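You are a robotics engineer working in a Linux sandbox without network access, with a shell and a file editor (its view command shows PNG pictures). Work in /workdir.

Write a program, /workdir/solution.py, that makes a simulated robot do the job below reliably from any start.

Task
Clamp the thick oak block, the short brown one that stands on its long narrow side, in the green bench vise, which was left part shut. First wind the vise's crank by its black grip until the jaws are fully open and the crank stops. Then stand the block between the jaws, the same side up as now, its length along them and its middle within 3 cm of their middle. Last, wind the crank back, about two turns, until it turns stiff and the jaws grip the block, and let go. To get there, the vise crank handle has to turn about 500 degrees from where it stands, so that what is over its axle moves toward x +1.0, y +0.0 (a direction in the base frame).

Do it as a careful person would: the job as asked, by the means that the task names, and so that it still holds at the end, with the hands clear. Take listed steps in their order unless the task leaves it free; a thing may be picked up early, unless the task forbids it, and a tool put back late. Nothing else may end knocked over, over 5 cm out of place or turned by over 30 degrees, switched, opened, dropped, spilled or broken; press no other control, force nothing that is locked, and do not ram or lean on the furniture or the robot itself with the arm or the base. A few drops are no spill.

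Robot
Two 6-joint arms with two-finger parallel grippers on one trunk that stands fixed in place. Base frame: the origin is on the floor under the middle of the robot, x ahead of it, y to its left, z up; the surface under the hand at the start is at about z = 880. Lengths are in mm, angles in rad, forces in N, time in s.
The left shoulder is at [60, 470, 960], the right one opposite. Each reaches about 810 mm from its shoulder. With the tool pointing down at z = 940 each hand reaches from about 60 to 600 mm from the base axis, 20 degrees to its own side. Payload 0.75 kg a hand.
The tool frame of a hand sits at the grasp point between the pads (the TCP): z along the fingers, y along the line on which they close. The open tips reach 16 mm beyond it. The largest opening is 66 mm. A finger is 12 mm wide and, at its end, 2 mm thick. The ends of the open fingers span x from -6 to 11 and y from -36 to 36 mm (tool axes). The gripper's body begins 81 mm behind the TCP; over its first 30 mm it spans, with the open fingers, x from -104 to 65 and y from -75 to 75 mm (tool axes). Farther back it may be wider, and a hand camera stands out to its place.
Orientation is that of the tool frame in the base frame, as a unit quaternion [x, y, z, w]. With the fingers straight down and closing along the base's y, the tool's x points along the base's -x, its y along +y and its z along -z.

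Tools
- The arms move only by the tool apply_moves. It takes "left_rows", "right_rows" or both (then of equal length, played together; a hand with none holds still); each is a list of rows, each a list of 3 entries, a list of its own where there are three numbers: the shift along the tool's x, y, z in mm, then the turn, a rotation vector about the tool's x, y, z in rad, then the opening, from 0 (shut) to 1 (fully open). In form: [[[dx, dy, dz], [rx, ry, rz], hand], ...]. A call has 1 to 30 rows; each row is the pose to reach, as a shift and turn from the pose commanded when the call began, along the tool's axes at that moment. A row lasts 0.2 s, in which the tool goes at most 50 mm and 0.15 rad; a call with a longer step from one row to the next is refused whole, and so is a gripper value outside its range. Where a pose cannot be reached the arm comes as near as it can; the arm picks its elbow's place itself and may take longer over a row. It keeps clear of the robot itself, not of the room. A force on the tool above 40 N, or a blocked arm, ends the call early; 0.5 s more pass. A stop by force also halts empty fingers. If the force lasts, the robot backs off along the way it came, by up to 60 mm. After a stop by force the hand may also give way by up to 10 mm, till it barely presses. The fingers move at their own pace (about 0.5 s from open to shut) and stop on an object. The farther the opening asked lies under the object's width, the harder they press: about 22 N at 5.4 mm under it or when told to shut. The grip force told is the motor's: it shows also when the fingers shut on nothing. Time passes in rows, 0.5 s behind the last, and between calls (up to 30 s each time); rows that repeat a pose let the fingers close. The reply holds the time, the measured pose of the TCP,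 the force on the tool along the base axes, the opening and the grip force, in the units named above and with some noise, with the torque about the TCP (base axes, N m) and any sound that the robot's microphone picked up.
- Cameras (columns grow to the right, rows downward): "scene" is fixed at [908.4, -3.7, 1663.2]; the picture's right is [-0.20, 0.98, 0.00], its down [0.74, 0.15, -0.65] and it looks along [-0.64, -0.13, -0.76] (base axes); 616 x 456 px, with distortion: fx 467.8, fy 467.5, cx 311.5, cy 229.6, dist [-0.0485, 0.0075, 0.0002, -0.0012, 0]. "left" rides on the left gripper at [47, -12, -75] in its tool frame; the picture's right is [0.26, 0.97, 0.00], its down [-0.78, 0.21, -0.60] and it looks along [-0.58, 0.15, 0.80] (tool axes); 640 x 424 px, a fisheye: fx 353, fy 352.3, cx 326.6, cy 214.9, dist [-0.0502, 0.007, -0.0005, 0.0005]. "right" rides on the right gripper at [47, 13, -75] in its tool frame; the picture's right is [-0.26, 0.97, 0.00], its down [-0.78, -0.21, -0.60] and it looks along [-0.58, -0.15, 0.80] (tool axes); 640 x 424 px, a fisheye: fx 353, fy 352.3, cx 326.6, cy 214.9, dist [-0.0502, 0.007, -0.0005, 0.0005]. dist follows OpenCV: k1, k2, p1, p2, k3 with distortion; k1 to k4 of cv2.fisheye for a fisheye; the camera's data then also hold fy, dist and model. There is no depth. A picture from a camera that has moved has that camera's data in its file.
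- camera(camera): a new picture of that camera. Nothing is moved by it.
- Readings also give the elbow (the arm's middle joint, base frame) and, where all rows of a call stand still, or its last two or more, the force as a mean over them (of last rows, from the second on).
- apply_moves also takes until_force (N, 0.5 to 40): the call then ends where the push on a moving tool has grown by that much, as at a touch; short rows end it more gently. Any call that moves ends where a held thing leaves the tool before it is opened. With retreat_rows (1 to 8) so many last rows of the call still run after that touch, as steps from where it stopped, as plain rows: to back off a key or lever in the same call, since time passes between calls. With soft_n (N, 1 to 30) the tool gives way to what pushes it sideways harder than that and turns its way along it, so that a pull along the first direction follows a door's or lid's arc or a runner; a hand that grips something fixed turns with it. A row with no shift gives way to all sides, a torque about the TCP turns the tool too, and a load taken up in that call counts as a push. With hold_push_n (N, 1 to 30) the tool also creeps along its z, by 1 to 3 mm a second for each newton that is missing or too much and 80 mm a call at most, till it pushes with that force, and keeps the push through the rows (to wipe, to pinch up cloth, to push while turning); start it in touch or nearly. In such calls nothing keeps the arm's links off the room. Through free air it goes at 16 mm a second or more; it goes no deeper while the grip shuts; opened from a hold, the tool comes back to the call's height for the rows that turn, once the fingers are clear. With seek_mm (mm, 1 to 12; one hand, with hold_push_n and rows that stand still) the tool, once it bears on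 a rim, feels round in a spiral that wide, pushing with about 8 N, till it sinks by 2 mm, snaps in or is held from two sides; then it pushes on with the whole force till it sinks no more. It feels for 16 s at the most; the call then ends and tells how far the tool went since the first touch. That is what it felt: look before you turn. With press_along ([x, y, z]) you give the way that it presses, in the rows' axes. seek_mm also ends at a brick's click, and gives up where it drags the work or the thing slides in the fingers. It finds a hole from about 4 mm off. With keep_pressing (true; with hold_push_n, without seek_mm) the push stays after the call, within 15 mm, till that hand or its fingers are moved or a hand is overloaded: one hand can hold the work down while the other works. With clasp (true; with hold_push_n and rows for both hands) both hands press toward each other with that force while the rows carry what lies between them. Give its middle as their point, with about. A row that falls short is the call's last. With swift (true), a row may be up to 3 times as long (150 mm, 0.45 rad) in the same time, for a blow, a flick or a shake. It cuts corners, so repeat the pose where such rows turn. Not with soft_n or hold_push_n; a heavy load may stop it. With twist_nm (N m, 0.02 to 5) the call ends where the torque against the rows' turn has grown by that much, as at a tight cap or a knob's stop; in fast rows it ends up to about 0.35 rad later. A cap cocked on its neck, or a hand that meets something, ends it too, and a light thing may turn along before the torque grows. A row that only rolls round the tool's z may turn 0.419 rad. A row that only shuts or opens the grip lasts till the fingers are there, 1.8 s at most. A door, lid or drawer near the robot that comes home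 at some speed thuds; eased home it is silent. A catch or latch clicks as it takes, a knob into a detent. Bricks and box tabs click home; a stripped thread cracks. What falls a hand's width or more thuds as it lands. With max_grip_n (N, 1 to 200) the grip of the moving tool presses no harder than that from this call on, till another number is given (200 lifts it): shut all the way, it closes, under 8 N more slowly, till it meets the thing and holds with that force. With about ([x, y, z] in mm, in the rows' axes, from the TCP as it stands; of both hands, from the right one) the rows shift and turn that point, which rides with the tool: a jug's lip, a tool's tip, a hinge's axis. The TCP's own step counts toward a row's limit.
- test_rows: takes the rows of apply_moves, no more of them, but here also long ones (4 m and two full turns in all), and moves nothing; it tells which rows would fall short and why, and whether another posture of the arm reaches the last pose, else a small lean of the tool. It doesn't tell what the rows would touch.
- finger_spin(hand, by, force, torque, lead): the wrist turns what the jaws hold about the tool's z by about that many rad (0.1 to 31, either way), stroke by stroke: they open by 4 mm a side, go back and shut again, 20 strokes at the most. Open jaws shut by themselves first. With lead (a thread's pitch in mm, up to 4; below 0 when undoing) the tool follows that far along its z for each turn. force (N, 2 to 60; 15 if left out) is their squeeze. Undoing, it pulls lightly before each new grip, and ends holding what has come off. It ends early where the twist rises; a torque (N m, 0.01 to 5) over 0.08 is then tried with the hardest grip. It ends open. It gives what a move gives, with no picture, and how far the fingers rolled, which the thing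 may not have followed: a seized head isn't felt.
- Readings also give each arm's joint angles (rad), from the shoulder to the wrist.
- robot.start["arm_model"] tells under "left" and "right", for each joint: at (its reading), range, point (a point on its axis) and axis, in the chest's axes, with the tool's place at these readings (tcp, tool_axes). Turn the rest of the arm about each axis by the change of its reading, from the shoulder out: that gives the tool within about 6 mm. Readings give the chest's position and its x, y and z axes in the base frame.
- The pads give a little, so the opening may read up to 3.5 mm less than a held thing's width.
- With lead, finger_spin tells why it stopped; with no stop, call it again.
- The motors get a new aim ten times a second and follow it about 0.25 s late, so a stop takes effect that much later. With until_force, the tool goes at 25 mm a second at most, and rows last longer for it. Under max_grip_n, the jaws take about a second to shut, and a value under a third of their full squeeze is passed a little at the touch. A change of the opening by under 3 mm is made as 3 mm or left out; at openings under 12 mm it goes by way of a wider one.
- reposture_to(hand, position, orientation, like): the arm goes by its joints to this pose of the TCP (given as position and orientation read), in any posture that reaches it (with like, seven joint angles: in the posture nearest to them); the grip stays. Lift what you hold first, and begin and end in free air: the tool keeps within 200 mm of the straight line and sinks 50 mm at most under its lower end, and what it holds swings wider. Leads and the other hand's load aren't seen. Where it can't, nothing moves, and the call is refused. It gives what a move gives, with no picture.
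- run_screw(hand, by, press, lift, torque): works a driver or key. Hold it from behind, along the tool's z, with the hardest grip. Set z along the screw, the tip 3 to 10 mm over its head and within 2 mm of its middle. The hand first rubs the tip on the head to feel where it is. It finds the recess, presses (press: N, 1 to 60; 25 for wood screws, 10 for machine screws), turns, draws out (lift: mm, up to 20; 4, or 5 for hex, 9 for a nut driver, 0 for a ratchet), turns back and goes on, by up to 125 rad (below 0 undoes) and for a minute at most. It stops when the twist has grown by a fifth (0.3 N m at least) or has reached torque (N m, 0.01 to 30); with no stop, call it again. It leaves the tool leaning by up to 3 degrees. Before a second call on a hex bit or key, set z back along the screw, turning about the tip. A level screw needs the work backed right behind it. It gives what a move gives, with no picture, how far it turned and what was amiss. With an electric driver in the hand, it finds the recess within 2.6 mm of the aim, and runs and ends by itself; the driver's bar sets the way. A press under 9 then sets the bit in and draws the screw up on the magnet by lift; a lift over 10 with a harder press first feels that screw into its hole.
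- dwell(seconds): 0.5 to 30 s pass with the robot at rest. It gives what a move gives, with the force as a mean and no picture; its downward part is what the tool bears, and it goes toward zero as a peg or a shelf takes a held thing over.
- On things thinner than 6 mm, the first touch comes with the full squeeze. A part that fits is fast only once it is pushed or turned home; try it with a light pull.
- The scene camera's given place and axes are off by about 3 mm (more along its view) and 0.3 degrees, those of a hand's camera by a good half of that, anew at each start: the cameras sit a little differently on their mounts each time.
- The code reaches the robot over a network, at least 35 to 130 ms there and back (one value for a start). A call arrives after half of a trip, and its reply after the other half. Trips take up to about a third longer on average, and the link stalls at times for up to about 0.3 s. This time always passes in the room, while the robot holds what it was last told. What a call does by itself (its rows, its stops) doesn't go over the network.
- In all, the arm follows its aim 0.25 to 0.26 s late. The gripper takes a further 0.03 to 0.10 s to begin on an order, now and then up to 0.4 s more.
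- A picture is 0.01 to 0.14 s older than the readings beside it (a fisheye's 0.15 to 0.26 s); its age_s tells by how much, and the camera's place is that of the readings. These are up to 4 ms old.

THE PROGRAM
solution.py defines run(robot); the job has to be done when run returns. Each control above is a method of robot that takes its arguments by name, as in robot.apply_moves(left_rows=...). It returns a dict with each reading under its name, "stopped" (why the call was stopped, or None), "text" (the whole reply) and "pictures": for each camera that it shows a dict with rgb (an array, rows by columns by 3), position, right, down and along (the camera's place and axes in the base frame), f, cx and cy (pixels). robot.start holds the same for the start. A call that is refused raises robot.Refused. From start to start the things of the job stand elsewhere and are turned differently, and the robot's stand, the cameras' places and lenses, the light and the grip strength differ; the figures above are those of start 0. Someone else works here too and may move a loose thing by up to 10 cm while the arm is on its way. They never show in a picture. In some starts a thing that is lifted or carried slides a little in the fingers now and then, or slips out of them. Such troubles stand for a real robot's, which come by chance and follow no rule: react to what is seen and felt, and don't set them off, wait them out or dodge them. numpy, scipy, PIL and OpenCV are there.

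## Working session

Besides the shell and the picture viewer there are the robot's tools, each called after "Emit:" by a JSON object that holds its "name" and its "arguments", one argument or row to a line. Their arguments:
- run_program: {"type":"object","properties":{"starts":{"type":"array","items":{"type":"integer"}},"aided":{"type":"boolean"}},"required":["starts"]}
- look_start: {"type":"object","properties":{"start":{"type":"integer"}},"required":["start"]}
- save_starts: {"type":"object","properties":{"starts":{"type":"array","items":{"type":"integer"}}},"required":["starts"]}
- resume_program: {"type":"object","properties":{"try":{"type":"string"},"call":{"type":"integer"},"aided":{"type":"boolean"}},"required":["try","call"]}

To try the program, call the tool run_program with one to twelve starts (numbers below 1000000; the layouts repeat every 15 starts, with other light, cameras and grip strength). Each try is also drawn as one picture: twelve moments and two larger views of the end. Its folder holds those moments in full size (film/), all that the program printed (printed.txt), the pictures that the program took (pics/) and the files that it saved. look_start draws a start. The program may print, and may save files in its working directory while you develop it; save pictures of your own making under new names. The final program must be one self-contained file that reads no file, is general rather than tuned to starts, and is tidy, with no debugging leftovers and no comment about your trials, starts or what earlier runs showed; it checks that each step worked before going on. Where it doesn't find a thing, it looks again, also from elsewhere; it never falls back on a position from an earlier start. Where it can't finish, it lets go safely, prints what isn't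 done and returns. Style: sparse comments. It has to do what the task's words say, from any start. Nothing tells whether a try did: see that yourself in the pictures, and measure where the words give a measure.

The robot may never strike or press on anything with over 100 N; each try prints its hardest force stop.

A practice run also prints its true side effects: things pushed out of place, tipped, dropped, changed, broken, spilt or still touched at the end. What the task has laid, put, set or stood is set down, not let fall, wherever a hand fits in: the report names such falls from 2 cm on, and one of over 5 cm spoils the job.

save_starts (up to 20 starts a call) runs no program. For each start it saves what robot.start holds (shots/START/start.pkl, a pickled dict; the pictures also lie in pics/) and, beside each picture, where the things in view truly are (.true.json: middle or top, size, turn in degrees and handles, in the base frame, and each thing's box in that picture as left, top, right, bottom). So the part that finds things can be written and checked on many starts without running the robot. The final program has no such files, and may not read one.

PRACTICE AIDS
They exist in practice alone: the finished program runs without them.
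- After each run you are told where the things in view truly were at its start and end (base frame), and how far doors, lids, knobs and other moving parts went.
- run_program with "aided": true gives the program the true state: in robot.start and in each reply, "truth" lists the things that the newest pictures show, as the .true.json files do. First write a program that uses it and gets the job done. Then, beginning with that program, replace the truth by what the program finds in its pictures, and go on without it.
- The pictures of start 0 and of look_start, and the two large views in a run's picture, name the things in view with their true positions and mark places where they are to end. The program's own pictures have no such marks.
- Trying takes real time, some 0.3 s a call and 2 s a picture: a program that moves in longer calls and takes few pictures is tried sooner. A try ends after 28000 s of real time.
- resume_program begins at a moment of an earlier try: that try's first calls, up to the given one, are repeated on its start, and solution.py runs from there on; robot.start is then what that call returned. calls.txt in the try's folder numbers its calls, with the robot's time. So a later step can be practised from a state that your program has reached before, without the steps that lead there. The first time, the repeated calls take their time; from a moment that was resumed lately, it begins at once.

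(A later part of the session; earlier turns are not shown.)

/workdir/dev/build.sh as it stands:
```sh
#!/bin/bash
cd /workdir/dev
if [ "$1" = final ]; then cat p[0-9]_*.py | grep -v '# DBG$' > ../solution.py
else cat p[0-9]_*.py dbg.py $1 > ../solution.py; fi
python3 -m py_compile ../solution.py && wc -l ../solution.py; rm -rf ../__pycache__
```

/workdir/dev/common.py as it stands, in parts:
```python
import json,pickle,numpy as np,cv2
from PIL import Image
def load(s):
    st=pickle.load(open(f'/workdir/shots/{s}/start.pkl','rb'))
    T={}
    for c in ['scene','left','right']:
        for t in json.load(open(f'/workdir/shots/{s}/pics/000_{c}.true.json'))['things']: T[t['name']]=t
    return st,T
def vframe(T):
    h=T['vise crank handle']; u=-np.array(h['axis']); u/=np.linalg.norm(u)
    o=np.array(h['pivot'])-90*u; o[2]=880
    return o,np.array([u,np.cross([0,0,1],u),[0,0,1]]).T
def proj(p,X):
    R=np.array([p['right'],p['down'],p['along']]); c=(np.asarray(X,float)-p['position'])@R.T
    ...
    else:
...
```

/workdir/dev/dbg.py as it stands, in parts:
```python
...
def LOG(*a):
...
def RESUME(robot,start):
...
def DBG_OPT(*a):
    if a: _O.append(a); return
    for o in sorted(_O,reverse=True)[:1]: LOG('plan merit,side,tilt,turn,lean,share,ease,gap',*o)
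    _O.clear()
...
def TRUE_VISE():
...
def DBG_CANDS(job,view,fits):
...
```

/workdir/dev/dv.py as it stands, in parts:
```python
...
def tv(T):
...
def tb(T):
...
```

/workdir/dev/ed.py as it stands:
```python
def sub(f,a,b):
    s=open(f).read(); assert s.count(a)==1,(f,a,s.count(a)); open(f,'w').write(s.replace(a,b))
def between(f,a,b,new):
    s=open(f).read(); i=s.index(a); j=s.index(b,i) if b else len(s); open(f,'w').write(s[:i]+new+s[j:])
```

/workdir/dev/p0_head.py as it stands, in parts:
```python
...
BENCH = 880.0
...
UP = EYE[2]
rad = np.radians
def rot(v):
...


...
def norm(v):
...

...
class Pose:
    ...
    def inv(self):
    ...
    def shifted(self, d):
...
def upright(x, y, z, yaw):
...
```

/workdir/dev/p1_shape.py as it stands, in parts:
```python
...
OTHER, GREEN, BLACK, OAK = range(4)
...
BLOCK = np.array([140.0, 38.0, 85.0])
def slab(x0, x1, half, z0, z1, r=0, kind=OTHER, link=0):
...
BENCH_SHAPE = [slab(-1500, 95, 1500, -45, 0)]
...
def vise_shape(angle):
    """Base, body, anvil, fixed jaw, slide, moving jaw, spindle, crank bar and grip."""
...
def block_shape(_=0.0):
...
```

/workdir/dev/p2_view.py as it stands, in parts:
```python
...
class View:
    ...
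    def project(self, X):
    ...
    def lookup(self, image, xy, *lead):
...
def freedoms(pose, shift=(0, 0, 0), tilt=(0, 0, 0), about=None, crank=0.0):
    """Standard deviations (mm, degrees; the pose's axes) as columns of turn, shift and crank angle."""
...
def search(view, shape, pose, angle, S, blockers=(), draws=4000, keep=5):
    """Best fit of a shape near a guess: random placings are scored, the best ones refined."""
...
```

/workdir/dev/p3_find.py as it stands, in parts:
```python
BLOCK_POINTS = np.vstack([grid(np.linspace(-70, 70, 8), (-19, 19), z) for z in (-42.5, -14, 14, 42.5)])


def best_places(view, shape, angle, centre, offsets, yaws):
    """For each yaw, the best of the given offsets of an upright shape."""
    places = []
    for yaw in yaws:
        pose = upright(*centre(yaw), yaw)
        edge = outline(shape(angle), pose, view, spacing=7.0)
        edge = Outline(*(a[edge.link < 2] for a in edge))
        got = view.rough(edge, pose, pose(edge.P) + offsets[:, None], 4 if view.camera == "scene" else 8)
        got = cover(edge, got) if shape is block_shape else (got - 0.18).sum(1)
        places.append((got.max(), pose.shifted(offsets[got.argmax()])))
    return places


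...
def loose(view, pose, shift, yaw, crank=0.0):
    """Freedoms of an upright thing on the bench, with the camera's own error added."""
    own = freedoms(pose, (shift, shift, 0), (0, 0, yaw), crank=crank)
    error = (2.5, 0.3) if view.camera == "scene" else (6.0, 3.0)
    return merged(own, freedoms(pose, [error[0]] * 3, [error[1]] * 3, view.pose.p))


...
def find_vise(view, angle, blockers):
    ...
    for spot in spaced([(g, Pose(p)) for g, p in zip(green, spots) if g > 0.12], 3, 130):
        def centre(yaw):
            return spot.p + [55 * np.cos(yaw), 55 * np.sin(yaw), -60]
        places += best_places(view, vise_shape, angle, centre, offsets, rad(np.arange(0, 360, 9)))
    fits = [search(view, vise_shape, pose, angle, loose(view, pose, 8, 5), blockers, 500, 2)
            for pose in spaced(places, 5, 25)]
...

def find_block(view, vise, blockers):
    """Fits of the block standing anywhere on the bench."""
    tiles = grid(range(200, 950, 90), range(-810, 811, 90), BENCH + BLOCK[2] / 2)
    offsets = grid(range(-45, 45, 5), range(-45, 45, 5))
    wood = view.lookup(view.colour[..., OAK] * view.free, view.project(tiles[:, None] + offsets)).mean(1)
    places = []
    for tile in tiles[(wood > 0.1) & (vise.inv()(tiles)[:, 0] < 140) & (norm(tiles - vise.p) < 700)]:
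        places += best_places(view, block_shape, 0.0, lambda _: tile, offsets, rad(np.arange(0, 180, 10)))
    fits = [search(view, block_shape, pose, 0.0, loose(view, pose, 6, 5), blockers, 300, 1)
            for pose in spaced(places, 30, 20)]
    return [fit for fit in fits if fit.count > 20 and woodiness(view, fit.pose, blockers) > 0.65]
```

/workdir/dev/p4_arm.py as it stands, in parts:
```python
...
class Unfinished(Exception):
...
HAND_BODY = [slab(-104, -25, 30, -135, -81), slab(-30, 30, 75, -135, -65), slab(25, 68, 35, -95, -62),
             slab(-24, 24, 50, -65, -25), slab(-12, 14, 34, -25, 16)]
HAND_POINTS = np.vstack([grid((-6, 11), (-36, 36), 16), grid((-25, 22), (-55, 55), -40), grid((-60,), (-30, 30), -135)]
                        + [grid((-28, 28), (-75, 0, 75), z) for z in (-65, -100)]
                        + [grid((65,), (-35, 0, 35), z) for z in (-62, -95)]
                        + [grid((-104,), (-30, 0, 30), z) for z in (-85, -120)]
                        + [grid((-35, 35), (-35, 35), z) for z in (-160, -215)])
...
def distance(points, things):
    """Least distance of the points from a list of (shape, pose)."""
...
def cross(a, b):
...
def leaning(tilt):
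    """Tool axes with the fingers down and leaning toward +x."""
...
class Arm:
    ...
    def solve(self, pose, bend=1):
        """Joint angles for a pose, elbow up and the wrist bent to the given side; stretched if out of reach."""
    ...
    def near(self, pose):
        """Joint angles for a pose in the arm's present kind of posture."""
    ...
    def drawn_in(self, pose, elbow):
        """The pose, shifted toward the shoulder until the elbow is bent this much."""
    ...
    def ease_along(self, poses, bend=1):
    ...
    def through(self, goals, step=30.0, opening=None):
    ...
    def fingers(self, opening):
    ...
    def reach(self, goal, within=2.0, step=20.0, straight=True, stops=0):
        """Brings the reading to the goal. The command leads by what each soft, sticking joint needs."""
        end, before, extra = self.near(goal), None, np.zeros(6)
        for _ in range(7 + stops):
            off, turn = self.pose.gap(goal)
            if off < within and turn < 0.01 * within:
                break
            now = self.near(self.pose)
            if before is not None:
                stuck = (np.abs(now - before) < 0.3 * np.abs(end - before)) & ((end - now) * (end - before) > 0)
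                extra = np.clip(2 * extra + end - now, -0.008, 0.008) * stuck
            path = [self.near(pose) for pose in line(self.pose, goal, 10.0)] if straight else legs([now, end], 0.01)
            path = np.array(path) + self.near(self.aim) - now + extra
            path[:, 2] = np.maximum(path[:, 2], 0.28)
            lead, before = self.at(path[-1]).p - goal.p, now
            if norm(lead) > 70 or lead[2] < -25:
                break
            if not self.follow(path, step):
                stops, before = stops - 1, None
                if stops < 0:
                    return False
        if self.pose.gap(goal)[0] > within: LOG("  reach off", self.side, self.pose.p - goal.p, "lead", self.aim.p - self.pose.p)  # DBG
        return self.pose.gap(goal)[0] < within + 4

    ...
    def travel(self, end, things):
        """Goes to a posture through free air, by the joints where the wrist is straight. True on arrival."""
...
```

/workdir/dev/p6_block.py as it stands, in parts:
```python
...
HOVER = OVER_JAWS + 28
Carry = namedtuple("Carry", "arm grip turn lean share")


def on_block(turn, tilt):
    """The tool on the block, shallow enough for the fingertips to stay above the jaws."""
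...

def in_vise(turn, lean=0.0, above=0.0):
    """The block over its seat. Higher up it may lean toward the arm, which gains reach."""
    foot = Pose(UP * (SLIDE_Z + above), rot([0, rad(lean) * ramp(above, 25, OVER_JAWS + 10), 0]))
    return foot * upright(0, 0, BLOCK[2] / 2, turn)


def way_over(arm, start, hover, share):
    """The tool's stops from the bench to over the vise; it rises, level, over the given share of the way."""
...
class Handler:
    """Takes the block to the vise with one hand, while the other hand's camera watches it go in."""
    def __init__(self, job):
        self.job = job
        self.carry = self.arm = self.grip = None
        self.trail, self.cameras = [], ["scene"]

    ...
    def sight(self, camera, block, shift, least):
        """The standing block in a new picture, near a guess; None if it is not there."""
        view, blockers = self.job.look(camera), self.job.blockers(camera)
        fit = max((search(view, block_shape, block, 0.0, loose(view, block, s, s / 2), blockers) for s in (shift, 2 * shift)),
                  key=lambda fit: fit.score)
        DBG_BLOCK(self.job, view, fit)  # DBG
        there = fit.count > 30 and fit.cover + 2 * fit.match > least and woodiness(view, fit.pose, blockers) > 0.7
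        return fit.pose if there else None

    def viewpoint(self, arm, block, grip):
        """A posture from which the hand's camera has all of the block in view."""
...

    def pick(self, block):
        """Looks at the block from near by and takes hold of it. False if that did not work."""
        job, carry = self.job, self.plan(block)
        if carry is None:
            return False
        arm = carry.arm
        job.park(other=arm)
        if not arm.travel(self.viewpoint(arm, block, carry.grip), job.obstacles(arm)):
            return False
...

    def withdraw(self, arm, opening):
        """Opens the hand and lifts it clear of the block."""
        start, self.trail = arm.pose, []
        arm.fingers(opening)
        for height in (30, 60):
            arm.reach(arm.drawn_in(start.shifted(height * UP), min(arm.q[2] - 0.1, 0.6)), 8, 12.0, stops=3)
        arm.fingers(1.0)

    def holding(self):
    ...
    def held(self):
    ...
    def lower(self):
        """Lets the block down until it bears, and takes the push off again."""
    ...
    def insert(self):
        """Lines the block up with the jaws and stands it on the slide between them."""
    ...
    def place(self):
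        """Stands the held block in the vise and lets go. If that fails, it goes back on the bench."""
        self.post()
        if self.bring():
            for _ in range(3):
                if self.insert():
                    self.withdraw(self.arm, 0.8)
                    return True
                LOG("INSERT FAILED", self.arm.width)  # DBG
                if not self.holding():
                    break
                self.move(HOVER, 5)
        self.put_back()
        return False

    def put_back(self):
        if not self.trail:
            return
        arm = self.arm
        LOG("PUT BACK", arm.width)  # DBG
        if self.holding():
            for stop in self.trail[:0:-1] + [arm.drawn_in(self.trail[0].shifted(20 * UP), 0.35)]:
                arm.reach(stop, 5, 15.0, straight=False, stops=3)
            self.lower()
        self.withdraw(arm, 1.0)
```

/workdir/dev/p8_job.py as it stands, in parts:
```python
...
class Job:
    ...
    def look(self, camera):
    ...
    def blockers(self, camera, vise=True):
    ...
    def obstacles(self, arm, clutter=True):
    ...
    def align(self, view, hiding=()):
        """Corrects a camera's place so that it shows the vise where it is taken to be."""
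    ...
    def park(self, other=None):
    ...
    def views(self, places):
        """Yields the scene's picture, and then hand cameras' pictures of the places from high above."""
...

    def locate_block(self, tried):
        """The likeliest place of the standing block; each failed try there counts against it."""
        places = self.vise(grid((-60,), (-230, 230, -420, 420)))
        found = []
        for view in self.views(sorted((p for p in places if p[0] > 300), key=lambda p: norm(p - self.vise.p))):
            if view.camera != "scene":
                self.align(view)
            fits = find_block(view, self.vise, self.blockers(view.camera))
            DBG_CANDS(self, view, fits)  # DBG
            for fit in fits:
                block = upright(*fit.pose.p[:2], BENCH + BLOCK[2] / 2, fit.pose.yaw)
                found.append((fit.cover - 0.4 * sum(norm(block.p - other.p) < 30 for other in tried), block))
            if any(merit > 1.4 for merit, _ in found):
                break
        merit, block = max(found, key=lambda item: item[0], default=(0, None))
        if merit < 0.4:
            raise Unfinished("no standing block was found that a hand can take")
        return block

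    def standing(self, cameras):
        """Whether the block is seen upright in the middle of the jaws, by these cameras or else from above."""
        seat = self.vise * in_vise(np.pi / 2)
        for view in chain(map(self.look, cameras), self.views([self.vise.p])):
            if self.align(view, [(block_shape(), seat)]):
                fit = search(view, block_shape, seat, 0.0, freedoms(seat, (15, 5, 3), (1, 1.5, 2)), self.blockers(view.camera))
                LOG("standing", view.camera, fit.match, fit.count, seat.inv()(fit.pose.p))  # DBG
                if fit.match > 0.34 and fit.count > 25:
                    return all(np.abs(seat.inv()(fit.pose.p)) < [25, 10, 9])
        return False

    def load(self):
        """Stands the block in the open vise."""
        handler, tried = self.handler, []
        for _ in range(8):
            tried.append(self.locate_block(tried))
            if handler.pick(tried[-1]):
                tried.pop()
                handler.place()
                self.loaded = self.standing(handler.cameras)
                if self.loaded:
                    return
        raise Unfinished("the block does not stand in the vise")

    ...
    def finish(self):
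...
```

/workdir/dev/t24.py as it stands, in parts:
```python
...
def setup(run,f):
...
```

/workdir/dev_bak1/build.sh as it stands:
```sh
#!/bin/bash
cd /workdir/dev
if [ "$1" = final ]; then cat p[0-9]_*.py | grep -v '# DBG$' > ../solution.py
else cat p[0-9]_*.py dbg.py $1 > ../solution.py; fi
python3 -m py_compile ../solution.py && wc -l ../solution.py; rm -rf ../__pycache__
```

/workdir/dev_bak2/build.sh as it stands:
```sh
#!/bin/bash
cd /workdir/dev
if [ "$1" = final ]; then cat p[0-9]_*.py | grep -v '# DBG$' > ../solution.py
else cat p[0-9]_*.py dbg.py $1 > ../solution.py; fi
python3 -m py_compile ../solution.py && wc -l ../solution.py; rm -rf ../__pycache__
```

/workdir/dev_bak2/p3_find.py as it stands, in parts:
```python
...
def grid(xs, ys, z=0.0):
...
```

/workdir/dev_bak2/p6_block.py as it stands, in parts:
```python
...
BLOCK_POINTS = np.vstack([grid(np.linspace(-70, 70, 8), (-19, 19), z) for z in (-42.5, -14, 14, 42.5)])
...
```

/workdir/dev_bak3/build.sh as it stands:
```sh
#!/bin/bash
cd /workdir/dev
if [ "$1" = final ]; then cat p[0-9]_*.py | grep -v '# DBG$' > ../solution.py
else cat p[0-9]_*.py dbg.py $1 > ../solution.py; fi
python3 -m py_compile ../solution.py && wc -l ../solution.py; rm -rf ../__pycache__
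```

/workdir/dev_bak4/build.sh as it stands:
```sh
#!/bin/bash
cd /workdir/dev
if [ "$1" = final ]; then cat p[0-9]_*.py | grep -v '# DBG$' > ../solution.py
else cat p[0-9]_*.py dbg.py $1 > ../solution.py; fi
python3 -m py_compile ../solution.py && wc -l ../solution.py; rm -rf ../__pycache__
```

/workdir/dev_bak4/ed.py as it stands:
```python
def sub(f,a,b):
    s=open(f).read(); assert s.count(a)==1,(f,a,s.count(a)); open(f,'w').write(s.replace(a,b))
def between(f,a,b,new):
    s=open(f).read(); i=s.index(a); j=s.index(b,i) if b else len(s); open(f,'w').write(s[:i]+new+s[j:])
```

```bash
cd /workdir; cp -r dev dev_bak5; cd dev; cat > e3.py <<'E'
from ed import *
sub('p3_find.py','''for z in (-42.5, -14, 14, 42.5)])

''','''for z in (-42.5, -14, 14, 42.5)])
STANDING, LYING = Pose(UP * BLOCK[2] / 2), Pose(UP * BLOCK[1] / 2, rot([np.pi / 2, 0, 0]))

''')
sub('p3_find.py','''def best_places(view, shape, angle, centre, offsets, yaws):
    """For each yaw, the best of the given offsets of an upright shape."""
    places = []
    for yaw in yaws:
        pose = upright(*centre(yaw), yaw)
''','''def best_places(view, shape, angle, poses, offsets):
    """For each pose of a shape, the best of the given offsets."""
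    places = []
    for pose in poses:
''')
sub('p3_find.py','''"""Freedoms of an upright thing on the bench, with the camera's own error added."""
    own = freedoms(pose, (shift''','''"""Freedoms of a thing on the bench, with the camera's own error added."""
    own = freedoms(Pose(pose.p), (shift''')
sub('p3_find.py','''        def centre(yaw):
            return spot.p + [55 * np.cos(yaw), 55 * np.sin(yaw), -60]
        places += best_places(view, vise_shape, angle, centre, offsets, rad(np.arange(0, 360, 9)))
''','''        poses = [upright(*spot.p, yaw) * Pose([55, 0, -60]) for yaw in rad(np.arange(0, 360, 9))]
        places += best_places(view, vise_shape, angle, poses, offsets)
''')
between('p3_find.py','def find_block(','    fits = [search(view, block_shape','''def find_block(view, vise, blockers, rest, centre, radius):
    """Fits of the block, standing or lying, on this part of the bench."""
    tiles = grid(range(200, 950, 90), range(-810, 811, 90), BENCH)
    offsets = grid(range(-45, 45, 5), range(-45, 45, 5))
    wood = view.lookup(view.colour[..., OAK] * view.free, view.project(tiles[:, None] + offsets + rest.p)).mean(1)
    places = []
    for tile in tiles[(wood > 0.1) & (vise.inv()(tiles)[:, 0] < 140) & (norm((tiles - centre)[:, :2]) < radius)]:
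        poses = [upright(*tile, yaw) * rest for yaw in rad(np.arange(0, 180, 10))]
        places += best_places(view, block_shape, 0.0, poses, offsets)
''')
E
python3 e3.py; cat > t28.py <<'E'
from t24 import *
import time
for f,c in [('016_start44/k015_scene',(643,305)),('016_start44/k016_left',(643,305)),('016_start44/k008_scene',(643,305))]+[(g[14:-4],(644,299)) for g in sorted(glob.glob('/workdir/runs/017_start44/k*scene.pkl'))[-1:]]+[(g[14:-4],(517,-360)) for g in sorted(glob.glob('/workdir/runs/018_start3/k*scene.pkl'))[-1:]+sorted(glob.glob('/workdir/runs/020_start3/k*scene.pkl'))[-1:]+sorted(glob.glob('/workdir/runs/016_start48/k*scene.pkl'))[2:4]]:
    j,view=setup(f.split('/')[0],'/workdir/runs/'+f+'.pkl')
    if view.camera!='scene': j.align(view)
    for rest in STANDING,LYING:
        t=time.time(); fits=sorted(find_block(view,j.vise,j.blockers(view.camera),rest,np.r_[c,0],260),key=lambda f:-f.cover)
        print(f,'S' if rest is STANDING else 'L','%.1fs'%(time.time()-t),*['| c %.2f m %.2f n %d %s %.0f'%(x.cover,x.match,x.count,x.pose.p,np.degrees((x.pose*rest.inv()).yaw)) for x in fits[:2]],flush=True)
E
OMP_NUM_THREADS=1 python3 t28.py
```

```text
016_start44/k015_scene S 2.8s | c 0.82 m 0.24 n 59 [581.7 242.6 923.6] 146 | c 0.71 m 0.27 n 67 [568.3 258.3 923. ] 132
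016_start44/k015_scene L 2.2s | c 1.69 m 0.45 n 70 [638.9 344.6 898.1] 32 | c 1.64 m 0.46 n 70 [639.3 344.3 897.8] 34
  align 0 left m 0.42 n 121 ang 2 [-11.9  -0.5  -1. ] [-0.4  3.2  0.4]
016_start44/k016_left S 2.7s | c 0.70 m 0.34 n 95 [546.3 386.  923.2] 46 | c 0.65 m 0.36 n 112 [500.1 336.3 901.2] 43
016_start44/k016_left L 2.8s | c 1.67 m 0.50 n 76 [639.5 345.8 897.3] 33 | c 1.12 m 0.34 n 91 [599.6 354.  899.4] 123
016_start44/k008_scene S 3.0s | c 2.21 m 0.51 n 63 [666.5 283.9 922.1] 45 | c 0.74 m 0.45 n 42 [522.  281.9 924.3] 45
016_start44/k008_scene L 2.5s | c 0.80 m 0.24 n 67 [572.6 233.  900.2] 133 | c 0.74 m 0.36 n 48 [501.8 232.9 897.5] 45
017_start44/k004_scene S 3.0s | c 0.90 m 0.32 n 66 [697.5 304.6 922.1] 32 | c 0.88 m 0.36 n 44 [598.5 296.7 923.7] 48
017_start44/k004_scene L 2.5s | c 2.25 m 0.51 n 69 [696.  262.5 897.5] 31 | c 0.91 m 0.35 n 48 [501.6 232.9 897.3] 45
018_start3/k001_scene S 2.3s | c 0.44 m 0.28 n 50 [ 618.2 -518.9  921.7] 4 | c 0.23 m 0.25 n 51 [ 618.6 -475.6  922.4] -2
018_start3/k001_scene L 1.7s | c 0.38 m 0.20 n 54 [ 692.5 -513.1  900.7] 90 | c 0.37 m 0.33 n 42 [ 249.1 -261.8  902.6] 0
020_start3/k005_scene S 2.1s | c 0.44 m 0.25 n 39 [ 253.9 -300.5  923.4] 31 | c 0.39 m 0.28 n 50 [ 618.4 -519.1  921.9] 3
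020_start3/k005_scene L 1.8s | c 0.85 m 0.19 n 53 [ 583.1 -514.4  898.2] 91 | c 0.62 m 0.31 n 50 [ 669.1 -537.8  898.2] 4
016_start48/k014_scene S 2.2s | c 2.36 m 0.62 n 39 [ 514.6 -368.1  923. ] 174 | c 2.29 m 0.60 n 39 [ 514.6 -368.2  922.8] -6
016_start48/k014_scene L 2.0s | c 0.41 m 0.25 n 39 [ 514.8 -279.9  899.2] 90 | c 0.40 m 0.31 n 45 [ 684.4 -490.1  896.3] 177
016_start48/k015_scene S 2.2s | c 2.38 m 0.61 n 39 [ 514.5 -368.   923. ] 174 | c 2.32 m 0.61 n 39 [ 514.5 -368.1  922.8] -6
016_start48/k015_scene L 2.0s | c 0.45 m 0.33 n 45 [ 684.2 -485.5  896.4] 2 | c 0.44 m 0.24 n 43 [ 515.8 -487.7  902.5] 84
```

```bash
cd /workdir/dev; cat > e4.py <<'E'
from ed import *
sub('p4_arm.py','''        end, before, extra = self.near(goal), None, np.zeros(6)
''','''        end, before, extra, width = self.near(goal), None, np.zeros(6), self.width
''')
sub('p4_arm.py','''                if stops < 0:
                    return False
''','''                if stops < 0 or self.width < width - 10:
                    return False
''')
sub('p6_block.py','''Carry = namedtuple("Carry", "arm grip turn lean share")
''','''Carry = namedtuple("Carry", "arm grip turn lean share")
FINGERTIPS = np.array([2.5, 0, 16])
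SHUT_HAND = HAND_BODY[:3] + [slab(-24, 24, 20, -65, -25)]
''')
sub('p6_block.py','''def in_vise(''','''def on_edge(along, lean, tilt, spin):
    """The shut fingertips on the lying block, just inside the edge over its foot."""
    axes = rot([-rad(lean), 0, 0]) @ leaning(tilt) @ rot(UP * spin)
    return LYING.inv() * Pose([along, BLOCK[2] / 2 - 7, BLOCK[1]] - axes @ FINGERTIPS, axes)


def in_vise(''')
sub('p6_block.py','''        self.carry = self.arm = self.grip = None
''','''        self.carry = self.arm = self.grip = self.left_at = None
''')
between('p6_block.py','    def pick(self, block):','    def withdraw(','''    def close_in(self, arm, block, grip):
        """Brings the open hand to just over its hold. The block as seen from there; None if it is not."""
        job = self.job
        job.park(other=arm)
        if not arm.travel(self.viewpoint(arm, block, grip), job.obstacles(arm)):
            return None
        seen = self.sight(arm.side, block, 14, 1.75)
        if seen is None:
            return None
        things = job.obstacles(arm, clutter=False) + [(block_shape(), seen)]
        if not arm.travel(arm.solve(arm.drawn_in((seen * grip).shifted(65 * UP), 0.55)), things):
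            return None
        for _ in range(3):
            arm.reach(arm.drawn_in((seen * grip).shifted(33 * UP), 0.33), 3, 15.0, stops=2)
            before, seen = seen, self.sight(arm.side, seen, 4, 0.7)
            if seen is None:
                self.withdraw(arm, 1.0)
                return None
            if abs((seen.p - before.p) @ cross(before.R[:, 0], UP)) < 4:
                break
        return seen

    def pick(self, block):
        """Takes hold of the standing block. False if that did not work."""
        carry = self.plan(block)
        seen = carry and self.close_in(carry.arm, block, carry.grip)
        if seen is None:
            return False
        arm, hold = carry.arm, seen * carry.grip
        if arm.reach(hold.shifted(14 * UP), 6, 10.0) and arm.reach(hold, 3.5, 10.0):
            LOG("grasp off", arm.pose.p - hold.p, seen.p, arm.q, "lead", arm.aim.p - arm.pose.p)  # DBG
            self.carry, self.arm, self.grip = carry, arm, seen.inv() * arm.pose
            if abs(arm.pose.p[2] - hold.p[2]) < 6.5 and arm.fingers(0.0) and self.holding():
                self.trail = [arm.pose]
                return True
        LOG("PICK FAILED", arm.width)  # DBG
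        self.left_at = seen.p
        self.withdraw(arm, 1.0)
        return False

    def plan_tipping(self, block):
        """The arm and the place of its fingertips for tipping the lying block up; None if there is none."""
        job, options, out = self.job, [], -block.R[:, 2]
        things = [(BENCH_SHAPE + vise_shape(job.angle), job.vise)]
        edge = np.array([0, -BLOCK[1] / 2, -BLOCK[2] / 2])
        risen = block(edge + (BLOCK_POINTS - edge) @ rot([rad(75), 0, 0]))
        for arm, along, lean, tilt, spin in product(job.arms, (0, -25, 25, -48, 48), range(-5, 36, 10), range(-60, 61, 10),
                                                    np.arange(4) * np.pi / 2):
            grip = on_edge(along, lean, tilt, spin)
            poses = [(block * grip).shifted(a * out + b * UP) for a, b in ((0, 0), (45, -22), (65, 10))]
            ease = arm.ease_along(poses)
            if ease > 0.02:
                room = min(min(arm.room(arm.solve(pose), things) for pose in poses),
                           distance(risen, [(SHUT_HAND, poses[1])]) + 8)
                cost = abs(lean - 25) / 150 + abs(tilt) / 400 + abs(along) / 600 + 0.1 * abs(np.sin(spin))
                if room > 2:
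                    options.append((min(ease, 0.3) + min(room, 15) / 100 - cost, arm, grip))
                    DBG_OPT(options[-1][0], arm.side, along, lean, tilt, np.degrees(spin), ease, room)  # DBG
        DBG_OPT()  # DBG
        return max(options, key=lambda option: option[0])[1:] if options else None

    def tip_up(self, block):
        """Stands the fallen block on its foot again, which faces where it fell: presses that edge and draws it out."""
        if (self.left_at - block.p) @ block.R[:, 2] > 0:
            block = Pose(block.p, rot(UP * np.pi) @ block.R)
        plan = self.plan_tipping(block)
        seen = plan and self.close_in(plan[0], block, plan[1])
        if seen is None:
            return False
        (arm, grip), out = plan, -block.R[:, 2]
        self.left_at = block.p + 80 * out
        if arm.fingers(0.0) and arm.reach((seen * grip).shifted(7 * UP), 2, 10.0, stops=1):
            rest, free, went = arm.force[2], arm.aim, True
            while went and arm.force[2] < rest + 22 and arm.aim.p[2] > free.p[2] - 26 and arm.pose.p[2] > BENCH + 25:
                before = arm.pose.p[2]
                went = arm.through([arm.aim.shifted(-5 * UP)])
                free = arm.aim if before - arm.pose.p[2] > 2 else free
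                DBG_TIP("down", arm)  # DBG
            start = arm.pose
            for _ in range(14):
                went = went and (arm.pose.p - start.p) @ out < 38 and arm.through([arm.aim.shifted(6 * out)])
                if went: DBG_TIP("draw", arm)  # DBG
            arm.reach(arm.drawn_in(arm.pose.shifted(22 * out + 30 * UP), 0.28), 8, 12.0, stops=2)
            DBG_TIP("off", arm)  # DBG
        self.withdraw(arm, 0.0, (35, 80))
        DBG_TIP("end", arm)  # DBG
        return True

''')
sub('p6_block.py','''    def withdraw(self, arm, opening):''','''    def withdraw(self, arm, opening, heights=(30, 60)):''')
sub('p6_block.py','''        for height in (30, 60):
            arm.reach(arm.drawn_in(start''','''        for height in heights:
            arm.reach(arm.drawn_in(start''')
sub('p6_block.py','''                if self.insert():
                    self.withdraw(self.arm, 0.8)
''','''                if self.insert():
                    self.left_at = self.held().p
                    self.withdraw(self.arm, 0.8)
''')
sub('p6_block.py','''        if self.holding():
            for stop in self.trail[:0:-1] + [arm.drawn_in(self.trail[0].shifted(20 * UP), 0.35)]:
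                arm.reach(stop, 5, 15.0, straight=False, stops=3)
            self.lower()
        self.withdraw(arm, 1.0)
''','''        for stop in self.trail[:0:-1] + [arm.drawn_in(self.trail[0].shifted(20 * UP), 0.35)]:
            if self.holding():
                arm.reach(stop, 5, 15.0, straight=False, stops=3)
        if self.holding():
            self.lower()
        self.left_at = self.held().p
        self.withdraw(arm, 1.0)
''')
sub('p6_block.py','"""The standing block in a new picture','"""The block in a new picture')
between('p8_job.py','    def locate_block(','    def standing(','''    def locate_block(self, tried):
        """The likeliest pose of the block; each failed try there counts against it. Once handled, it may lie."""
        last, found = self.handler.left_at, []
        if last is None:
            places = sorted(self.vise(grid((-60,), (-230, 230, -420, 420))), key=lambda p: norm(p - self.vise.p))
            rests, area = [STANDING], (self.vise.p, 700)
        else:
            places = grid(last[0] + np.array([0, -90]), last[1] + np.array([-60, 60]), BENCH)
            rests, area = [STANDING, LYING], (last, 270)
        for view in self.views(p for p in places if p[0] > 300):
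            if view.camera != "scene":
                self.align(view)
            for rest in rests:
                fits = find_block(view, self.vise, self.blockers(view.camera), rest, *area)
                DBG_CANDS(self, view, fits)  # DBG
                for fit in fits:
                    block = upright(*fit.pose.p[:2], BENCH, (fit.pose * rest.inv()).yaw) * rest
                    found.append((fit.cover - 0.4 * sum(norm(block.p - other.p) < 22 for other in tried), block))
            if any(merit > 1.4 for merit, _ in found):
                break
        merit, block = max(found, key=lambda item: item[0], default=(0, None))
        if merit < 0.4:
            raise Unfinished("the block was not found where a hand can take it")
        return block

''')
between('p8_job.py','        for _ in range(8):\n            tried','        raise Unfinished("the block does not stand','''        for _ in range(12):
            block = self.locate_block(tried)
            if block.R[2, 2] < 0.5:
                handled = handler.tip_up(block)
            elif handled := handler.pick(block):
                handler.place()
                self.loaded = self.standing(handler.cameras)
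                if self.loaded:
                    return
            tried += [] if handled else [block]
''')
open('dbg.py','a').write('''def DBG_TIP(tag,arm):
    b=TRUTH.get('oak corner block',{}); LOG(' ',tag,arm.pose(FINGERTIPS),'lead',arm.aim.p-arm.pose.p,'F',arm.force,'block',b.get('centre'),b.get('yaw'),b.get('tilt'))
''')
E
python3 e4.py; cat > t29.py <<'E'
from dv import *
class Rb: pass
for s in map(int,sys.argv[1:]):
    st,T=load(s); V,a=tv(T); rb=Rb(); rb.start=st; j=Job(rb); j.vise=V
    j.angle=0; h=Handler(j); B=tb(T); c=h.plan(B)
    P=way_over(c.arm,B*c.grip,V*in_vise(c.turn,c.lean,HOVER)*c.grip,c.share)
    D=Pose((P[0].p+P[1].p)/2,P[0].R)*c.grip.inv()
    for side in (0,np.pi):
        t=time.time(); L=upright(*D.p[:2],BENCH,B.yaw+side)*Pose([0,-61,0])*LYING
        print(s,B.p[:2],L.p[:2],'out',-L.R[:2,2],end=' '); r=h.plan_tipping(L); print('   ',r is not None, r and h.viewpoint(r[0],L,r[1]) is not None,'%.1fs'%(time.time()-t),flush=True)
E
OMP_NUM_THREADS=1 python3 t29.py 0 1 2 3 4 5 6 7 8 9 10 11 12 13 14 | grep -v '^plan' | sed 's/plan merit,side,tilt,turn,lean,share,ease,gap//' | paste - - | cut -c1-200
```

```text
0 [ 605. -222.] [ 558.  -277.5] out [-0.  1.]  0.22 right 0 15 20 0.0 0.38 3.89	    True True 2.3s
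0 [ 605. -222.] [ 558.  -155.5] out [-0. -1.]  0.32 right 0 25 0 270.0 0.49 12.39	    True True 2.3s
1 [670. 298.] [673.  277.3] out [-0.7  0.7]  0.32 left 0 25 0 90.0 0.47 12.42	    True True 2.5s
1 [670. 298.] [586.7 363.6] out [ 0.7 -0.7]  0.04 left 48 5 -40 0.0 0.28 7.38	    True True 2.0s
2 [ 710. -237.] [ 676.  -293.8] out [-0.  1.]  0.1 right -48 15 30 0.0 0.3 2.58	    True True 2.1s
2 [ 710. -237.] [ 676.  -171.8] out [-0. -1.]  0.18 right 0 15 -30 180.0 0.4 2.57	    True True 2.9s
3 [ 517. -362.] [ 517. -423.] out [-0.  1.]  0.32 right 0 25 0 90.0 0.55 11.93	    True True 3.1s
3 [ 517. -362.] [ 517. -301.] out [-0. -1.]  0.32 right 0 25 0 270.0 0.75 11.94	    True True 3.4s
4 [560. 267.] [574.7 238.6] out [-0.7  0.7]  0.32 left 0 25 0 270.0 0.52 12.46	    True True 3.7s
4 [560. 267.] [488.4 324.8] out [ 0.7 -0.7]  0.22 left 0 5 -10 0.0 0.36 8.08	    True True 2.5s
5 [ 674. -245.] [ 613.2 -305.9] out [-0.  1.]  0.18 right 0 15 30 0.0 0.42 2.54	    True True 2.0s
5 [ 674. -245.] [ 613.2 -183.9] out [-0. -1.]  0.28 right 25 25 0 270.0 0.39 12.46	    True True 2.0s
6 [ 673. -257.] [ 612.4 -305.5] out [-0.  1.]  0.18 right 0 15 30 0.0 0.42 2.57	    True True 2.2s
6 [ 673. -257.] [ 612.4 -183.5] out [-0. -1.]  0.28 right 25 25 0 90.0 0.38 12.44	    True True 2.1s
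7 [ 602. -231.] [ 555.6 -284.7] out [-0.  1.]  0.22 right 0 15 20 0.0 0.42 3.87	    True True 2.7s
7 [ 602. -231.] [ 555.6 -162.7] out [-0. -1.]  0.32 right 0 25 0 270.0 0.51 12.42	    True True 2.8s
8 [ 534. -333.] [ 534. -394.] out [-0.  1.]  0.32 right 0 25 0 270.0 0.41 12.41	    True True 3.1s
8 [ 534. -333.] [ 534. -272.] out [-0. -1.]  0.32 right 0 25 0 270.0 0.7 12.41	    True True 3.5s
9 [ 638. -211.] [ 584.4 -268.7] out [-0.  1.]  0.18 right 0 15 30 0.0 0.42 2.58	    True True 2.5s
9 [ 638. -211.] [ 584.4 -146.7] out [-0. -1.]  0.32 right 0 25 0 270.0 0.34 12.39	    True True 2.6s
10 [ 663. -176.] [ 614.4 -230.7] out [-0.  1.]  -0.15 right -25 5 20 0.0 0.03 4.43	    True True 1.9s
10 [ 663. -176.] [ 614.4 -108.7] out [-0. -1.]  0.23 right 48 25 0 270.0 0.35 11.46	    True True 2.4s
11 [602. 257.] [608.3 236.1] out [-0.7  0.7]  0.32 left 0 25 0 90.0 0.59 12.43	    True True 3.1s
11 [602. 257.] [522.  322.3] out [ 0.7 -0.7]  0.12 left 48 5 -20 180.0 0.3 8.08	    True True 1.9s
12 [ 664. -274.] [ 615.2 -319.1] out [-0.  1.]  0.18 right 0 15 30 0.0 0.45 2.59	    True True 2.2s
12 [ 664. -274.] [ 615.2 -197.1] out [-0. -1.]  0.28 right 25 25 0 270.0 0.4 12.37	    True True 2.0s
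13 [ 714. -218.] [ 679.6 -276.7] out [-0.  1.]  0.09 right -48 5 30 180.0 0.36 8.08	    True True 1.6s
13 [ 714. -218.] [ 679.6 -154.7] out [-0. -1.]  0.18 right 0 15 -30 180.0 0.33 2.57	    True True 1.9s
14 [668. 282.] [678.  259.4] out [-0.7  0.7]  0.32 left 0 25 0 270.0 0.45 12.47	    True True 2.9s
14 [668. 282.] [591.7 345.6] out [ 0.7 -0.7]     False None 1.7s	
```

```bash
cd /workdir/dev; cat > t30.py <<'E'
from dv import *
class Rb: pass
st,T=load(44); V,a=tv(T); rb=Rb(); rb.start=st; job=Job(rb); job.vise=V; job.angle=0
for x,y,yaw in ((640,343,33+180),(591.7,345.6,45+180)):
    block=upright(x,y,BENCH,rad(yaw))*LYING; out=-block.R[:,2]; print(out)
    things = [(BENCH_SHAPE + vise_shape(job.angle), job.vise)]
    edge = np.array([0, -BLOCK[1] / 2, -BLOCK[2] / 2])
    risen = block(edge + (BLOCK_POINTS - edge) @ rot([rad(75), 0, 0]))
    arm=job.arms[0]; O=[]
    for along, lean, tilt, spin in product((0, -25, 25, -48, 48), range(-25, 36, 10), range(-60, 61, 10),np.arange(8) * np.pi / 4):
        grip = on_edge(along, lean, tilt, spin)
        poses = [(block * grip).shifted(a * out + b * UP) for a, b in ((0, 0), (45, -22), (65, 10))]
        ease = arm.ease_along(poses)
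        if ease>0.02: O.append((along,lean,tilt,np.degrees(spin),ease,*[arm.room(arm.solve(pose), things) for pose in poses],distance(risen, [(SHUT_HAND, poses[1])])))
    O=np.array(O); print(len(O)); k=np.minimum(O[:,5:8].min(1),O[:,8]+8); np.set_printoptions(precision=2); print(O[np.argsort(-k)[:10]])
E
OMP_NUM_THREADS=1 python3 t30.py
```

```text
[ 0.5 -0.8 -0. ]
597
[[ 48.     5.   -40.   180.     0.14  29.4    7.4   22.14   0.08]
 [ 48.   -25.   -40.    45.     0.34  27.86   5.86  10.61  -6.15]
 [ 25.     5.   -50.   180.     0.24  28.36   1.55   9.26  -6.67]
 [ 48.   -15.   -40.   225.     0.5   20.78   1.48  17.02  -6.78]
 [ 48.   -15.   -40.    45.     0.53  18.79   1.48  11.76  -6.78]
 [ 48.   -15.   -50.   180.     0.51   6.84   0.38   7.39  -1.66]
 [ 48.    -5.   -30.    45.     0.28  24.01   2.01  12.11  -7.7 ]
 [ 48.    -5.   -30.   225.     0.23  24.01   2.01  24.91  -7.7 ]
 [ 48.    -5.   -40.     0.     0.38  12.43   2.52  -0.18  -6.46]
 [ 25.    -5.   -40.     0.     0.32  21.88   7.4   -0.18  -8.36]]
[ 0.71 -0.71 -0.  ]
774
[[ 25.     5.   -50.   180.     0.21   2.74   1.55   3.44  -6.67]
 [ 48.   -15.   -40.   225.     0.51   4.53   1.48   6.44  -6.78]
 [ 48.   -15.   -40.    45.     0.53   1.42   1.48   3.63  -6.78]
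 [ 25.    -5.   -20.   135.     0.12  25.58   3.58  35.58  -7.39]
 [ 25.    -5.   -20.   315.     0.08  25.57   3.57  25.22  -7.39]
 [ 48.    -5.   -30.   225.     0.29  20.24   2.01  15.9   -7.7 ]
 [ 25.    -5.   -20.   180.     0.08  31.96   9.96  41.96  -8.36]
 [ 25.    -5.   -50.   180.     0.37  13.33   1.55   5.21  -8.36]
 [ 48.    -5.   -30.   180.     0.3   25.83   8.62  25.83  -8.36]
 [ 25.    -5.   -40.     0.     0.35  12.43   7.4   -0.18  -8.36]]
```

```bash
cd /workdir/dev; cat > e5.py <<'E'
from ed import *
between('p6_block.py','    def plan_tipping(','    def tip_up(','''    def plan_tipping(self, block):
        """The arm and the place of its fingertips for tipping the lying block up; None if there is none."""
        job, options, out = self.job, [], -block.R[:, 2]
        for arm, along, lean, tilt, spin in product(job.arms, range(-48, 49, 16), range(-5, 31, 5), range(-60, 61, 10), (0, np.pi)):
            grip = on_edge(along, lean, tilt, spin)
            poses = [(block * grip).shifted(a * out + b * UP) for a, b in ((0, 0), (40, -20), (60, 10))]
            ease = arm.ease_along(poses)
            if ease > 0.02:
                room = min(min(arm.room(arm.solve(pose), [(vise_shape(job.angle), job.vise)]),
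                               pose(HAND_POINTS[4:])[:, 2].min() - BENCH) for pose in poses)
                if room > 5:
                    cost = abs(lean - 25) / 100 + abs(tilt) / 400 + abs(along) / 600
                    options.append((min(ease, 0.25) + min(room, 25) / 100 - cost, arm, grip))
                    DBG_OPT(options[-1][0], arm.side, along, lean, tilt, np.degrees(spin), ease, room)  # DBG
        DBG_OPT()  # DBG
        return max(options, key=lambda option: option[0])[1:] if options else None

''')
sub('p6_block.py','''SHUT_HAND = HAND_BODY[:3] + [slab(-24, 24, 20, -65, -25)]
''','')
E
python3 e5.py; OMP_NUM_THREADS=1 python3 t29.py 0 1 2 3 4 5 8 10 11 13 14 | grep -v '^plan' | sed 's/plan merit,side,tilt,turn,lean,share,ease,gap//' | paste - - | cut -c1-200; sed -n '100,112p' ../runs/016_start44/calls.txt
```

```text
0 [ 605. -222.] [ 558.  -277.5] out [-0.  1.]  0.45 right 0 25 20 0.0 0.28 31.33	    True True 3.0s
0 [ 605. -222.] [ 558.  -155.5] out [-0. -1.]  0.5 right 0 25 0 180.0 0.47 45.51	    True True 2.7s
1 [670. 298.] [673.  277.3] out [-0.7  0.7]  0.5 left 0 25 0 180.0 0.49 45.51	    True True 2.9s
1 [670. 298.] [586.7 363.6] out [ 0.7 -0.7]  0.17 left 16 5 -40 180.0 0.25 34.45	    True True 1.8s
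2 [ 710. -237.] [ 676.  -293.8] out [-0.  1.]  0.34 right -48 25 30 180.0 0.24 26.25	    True True 2.2s
2 [ 710. -237.] [ 676.  -171.8] out [-0. -1.]  0.45 right 0 25 -20 180.0 0.26 36.4	    True True 2.3s
3 [ 517. -362.] [ 517. -423.] out [-0.  1.]  0.49 right 0 25 0 0.0 0.55 24.5	    True True 3.1s
3 [ 517. -362.] [ 517. -301.] out [-0. -1.]  0.5 right 0 25 0 180.0 0.75 24.5	    True True 2.4s
4 [560. 267.] [574.7 238.6] out [-0.7  0.7]  0.5 left 0 25 0 180.0 0.54 38.84	    True True 3.3s
4 [560. 267.] [488.4 324.8] out [ 0.7 -0.7]  0.38 left 0 20 -30 180.0 0.25 29.52	    True True 2.5s
5 [ 674. -245.] [ 613.2 -305.9] out [-0.  1.]  0.42 right 0 25 30 0.0 0.35 29.87	    True True 2.2s
5 [ 674. -245.] [ 613.2 -183.9] out [-0. -1.]  0.47 right 0 25 -10 180.0 0.44 41.67	    True True 2.2s
8 [ 534. -333.] [ 534. -394.] out [-0.  1.]  0.5 right 0 25 0 0.0 0.41 41.46	    True True 2.8s
8 [ 534. -333.] [ 534. -272.] out [-0. -1.]  0.5 right 0 25 0 180.0 0.69 41.49	    True True 2.4s
10 [ 663. -176.] [ 614.4 -230.7] out [-0.  1.]  0.22 right 0 5 30 0.0 0.26 24.36	    True True 1.9s
10 [ 663. -176.] [ 614.4 -108.7] out [-0. -1.]  0.47 right 0 25 -10 180.0 0.26 41.67	    True True 2.2s
11 [602. 257.] [608.3 236.1] out [-0.7  0.7]  0.5 left 0 25 0 180.0 0.59 45.51	    True True 3.3s
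11 [602. 257.] [522.  322.3] out [ 0.7 -0.7]  0.3 left 0 15 -40 180.0 0.25 27.85	    True True 2.1s
13 [ 714. -218.] [ 679.6 -276.7] out [-0.  1.]  0.31 right -32 25 40 0.0 0.27 20.95	    True True 2.0s
13 [ 714. -218.] [ 679.6 -154.7] out [-0. -1.]  0.42 right 0 25 -30 180.0 0.42 29.87	    True True 2.2s
14 [668. 282.] [678.  259.4] out [-0.7  0.7]  0.5 left 0 25 0 180.0 0.44 45.51	    True True 2.7s
14 [668. 282.] [591.7 345.6] out [ 0.7 -0.7]  0.12 left 16 0 -40 180.0 0.25 29.38	    True True 1.7s
100 191.1 s apply_moves
101 192.1 s apply_moves
102 193.0 s apply_moves
103 195.7 s apply_moves
104 197.4 s apply_moves
105 198.5 s apply_moves
106 200.3 s apply_moves
107 201.6 s apply_moves
108 203.0 s apply_moves
109 204.4 s apply_moves
110 205.7 s apply_moves
111 205.8 s camera
112 206.7 s camera
```

```bash
cd /workdir/dev; cat > x7.py <<'E'
def run(robot):
    job=RESUME(robot,44); job.look('scene'); job.vise=TRUE_VISE(); job.angle=rad(2); h=job.handler
    L=job.arms[0]; h.left_at=np.array([643,305,1010.]); h.withdraw(L,1.0)
    job.load(); job.finish()
E
./build.sh x7.py
```

```text
1546 ../solution.py
```

Emit:
{"name": "resume_program", "arguments": {
  "try": "016_start44",
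  "call": 103,
  "aided": true
}}

```text
start 44: the program crashed; ended at 841 s after 435 calls; force stops 0; side effects: vise block tipped; vise block was dropped, not set down; oak corner block was let fall 7 cm into its place; picture: runs/022_start44/film.png
truly, at the start (base frame, mm): vise crank handle middle [366.0, 211.0, 925.0], turned to 500.0 degrees (shut 0.0, open 2880.0); oak corner block middle [668.0, 282.0, 922.0], turned 45.0 degrees; vise jaws top [476.0, 118.0, 960.0], turned -135.0 degrees; vise sliding jaw middle [456.0, 138.0, 960.0], slid to 8.3 (shut 0.0, open 48.0)
truly, at the end (base frame, mm): vise crank handle middle [368.0, 225.0, 959.0], turned to 1.8 degrees (shut 0.0, open 2880.0); oak corner block middle [666.0, 337.0, 899.0], turned 10.0 degrees; vise jaws top [470.0, 124.0, 960.0], turned -135.0 degrees; cedar shim middle [799.0, 219.0, 883.0], turned 43.0 degrees; vise sliding jaw middle [450.0, 144.0, 960.0], slid to 0.0 (shut 0.0, open 48.0); cedar shim middle [834.0, 184.0, 883.0], turned 48.0 degrees; countertop sample middle [940.0, 49.0, 940.0], turned -135.0 degrees
truly, parts that move: vise crank handle turns from 0 (shut) to 2880 (open) degrees: 500 at the start, -0 to 500 on the way, 1.8 at the end; vise sliding jaw slides from 0 (shut) to 48 (open) mm: 8.3 at the start, 0 to 8.3 on the way, 0 at the end
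Traceback (most recent call last):
  File "solution.py", line 1546, in run
    job.load(); job.finish()
    ~~~~~~~~^^
  File "solution.py", line 1439, in load
    raise Unfinished("the block does not stand in the vise")
<run_path>.Unfinished: the block does not stand in the vise
```

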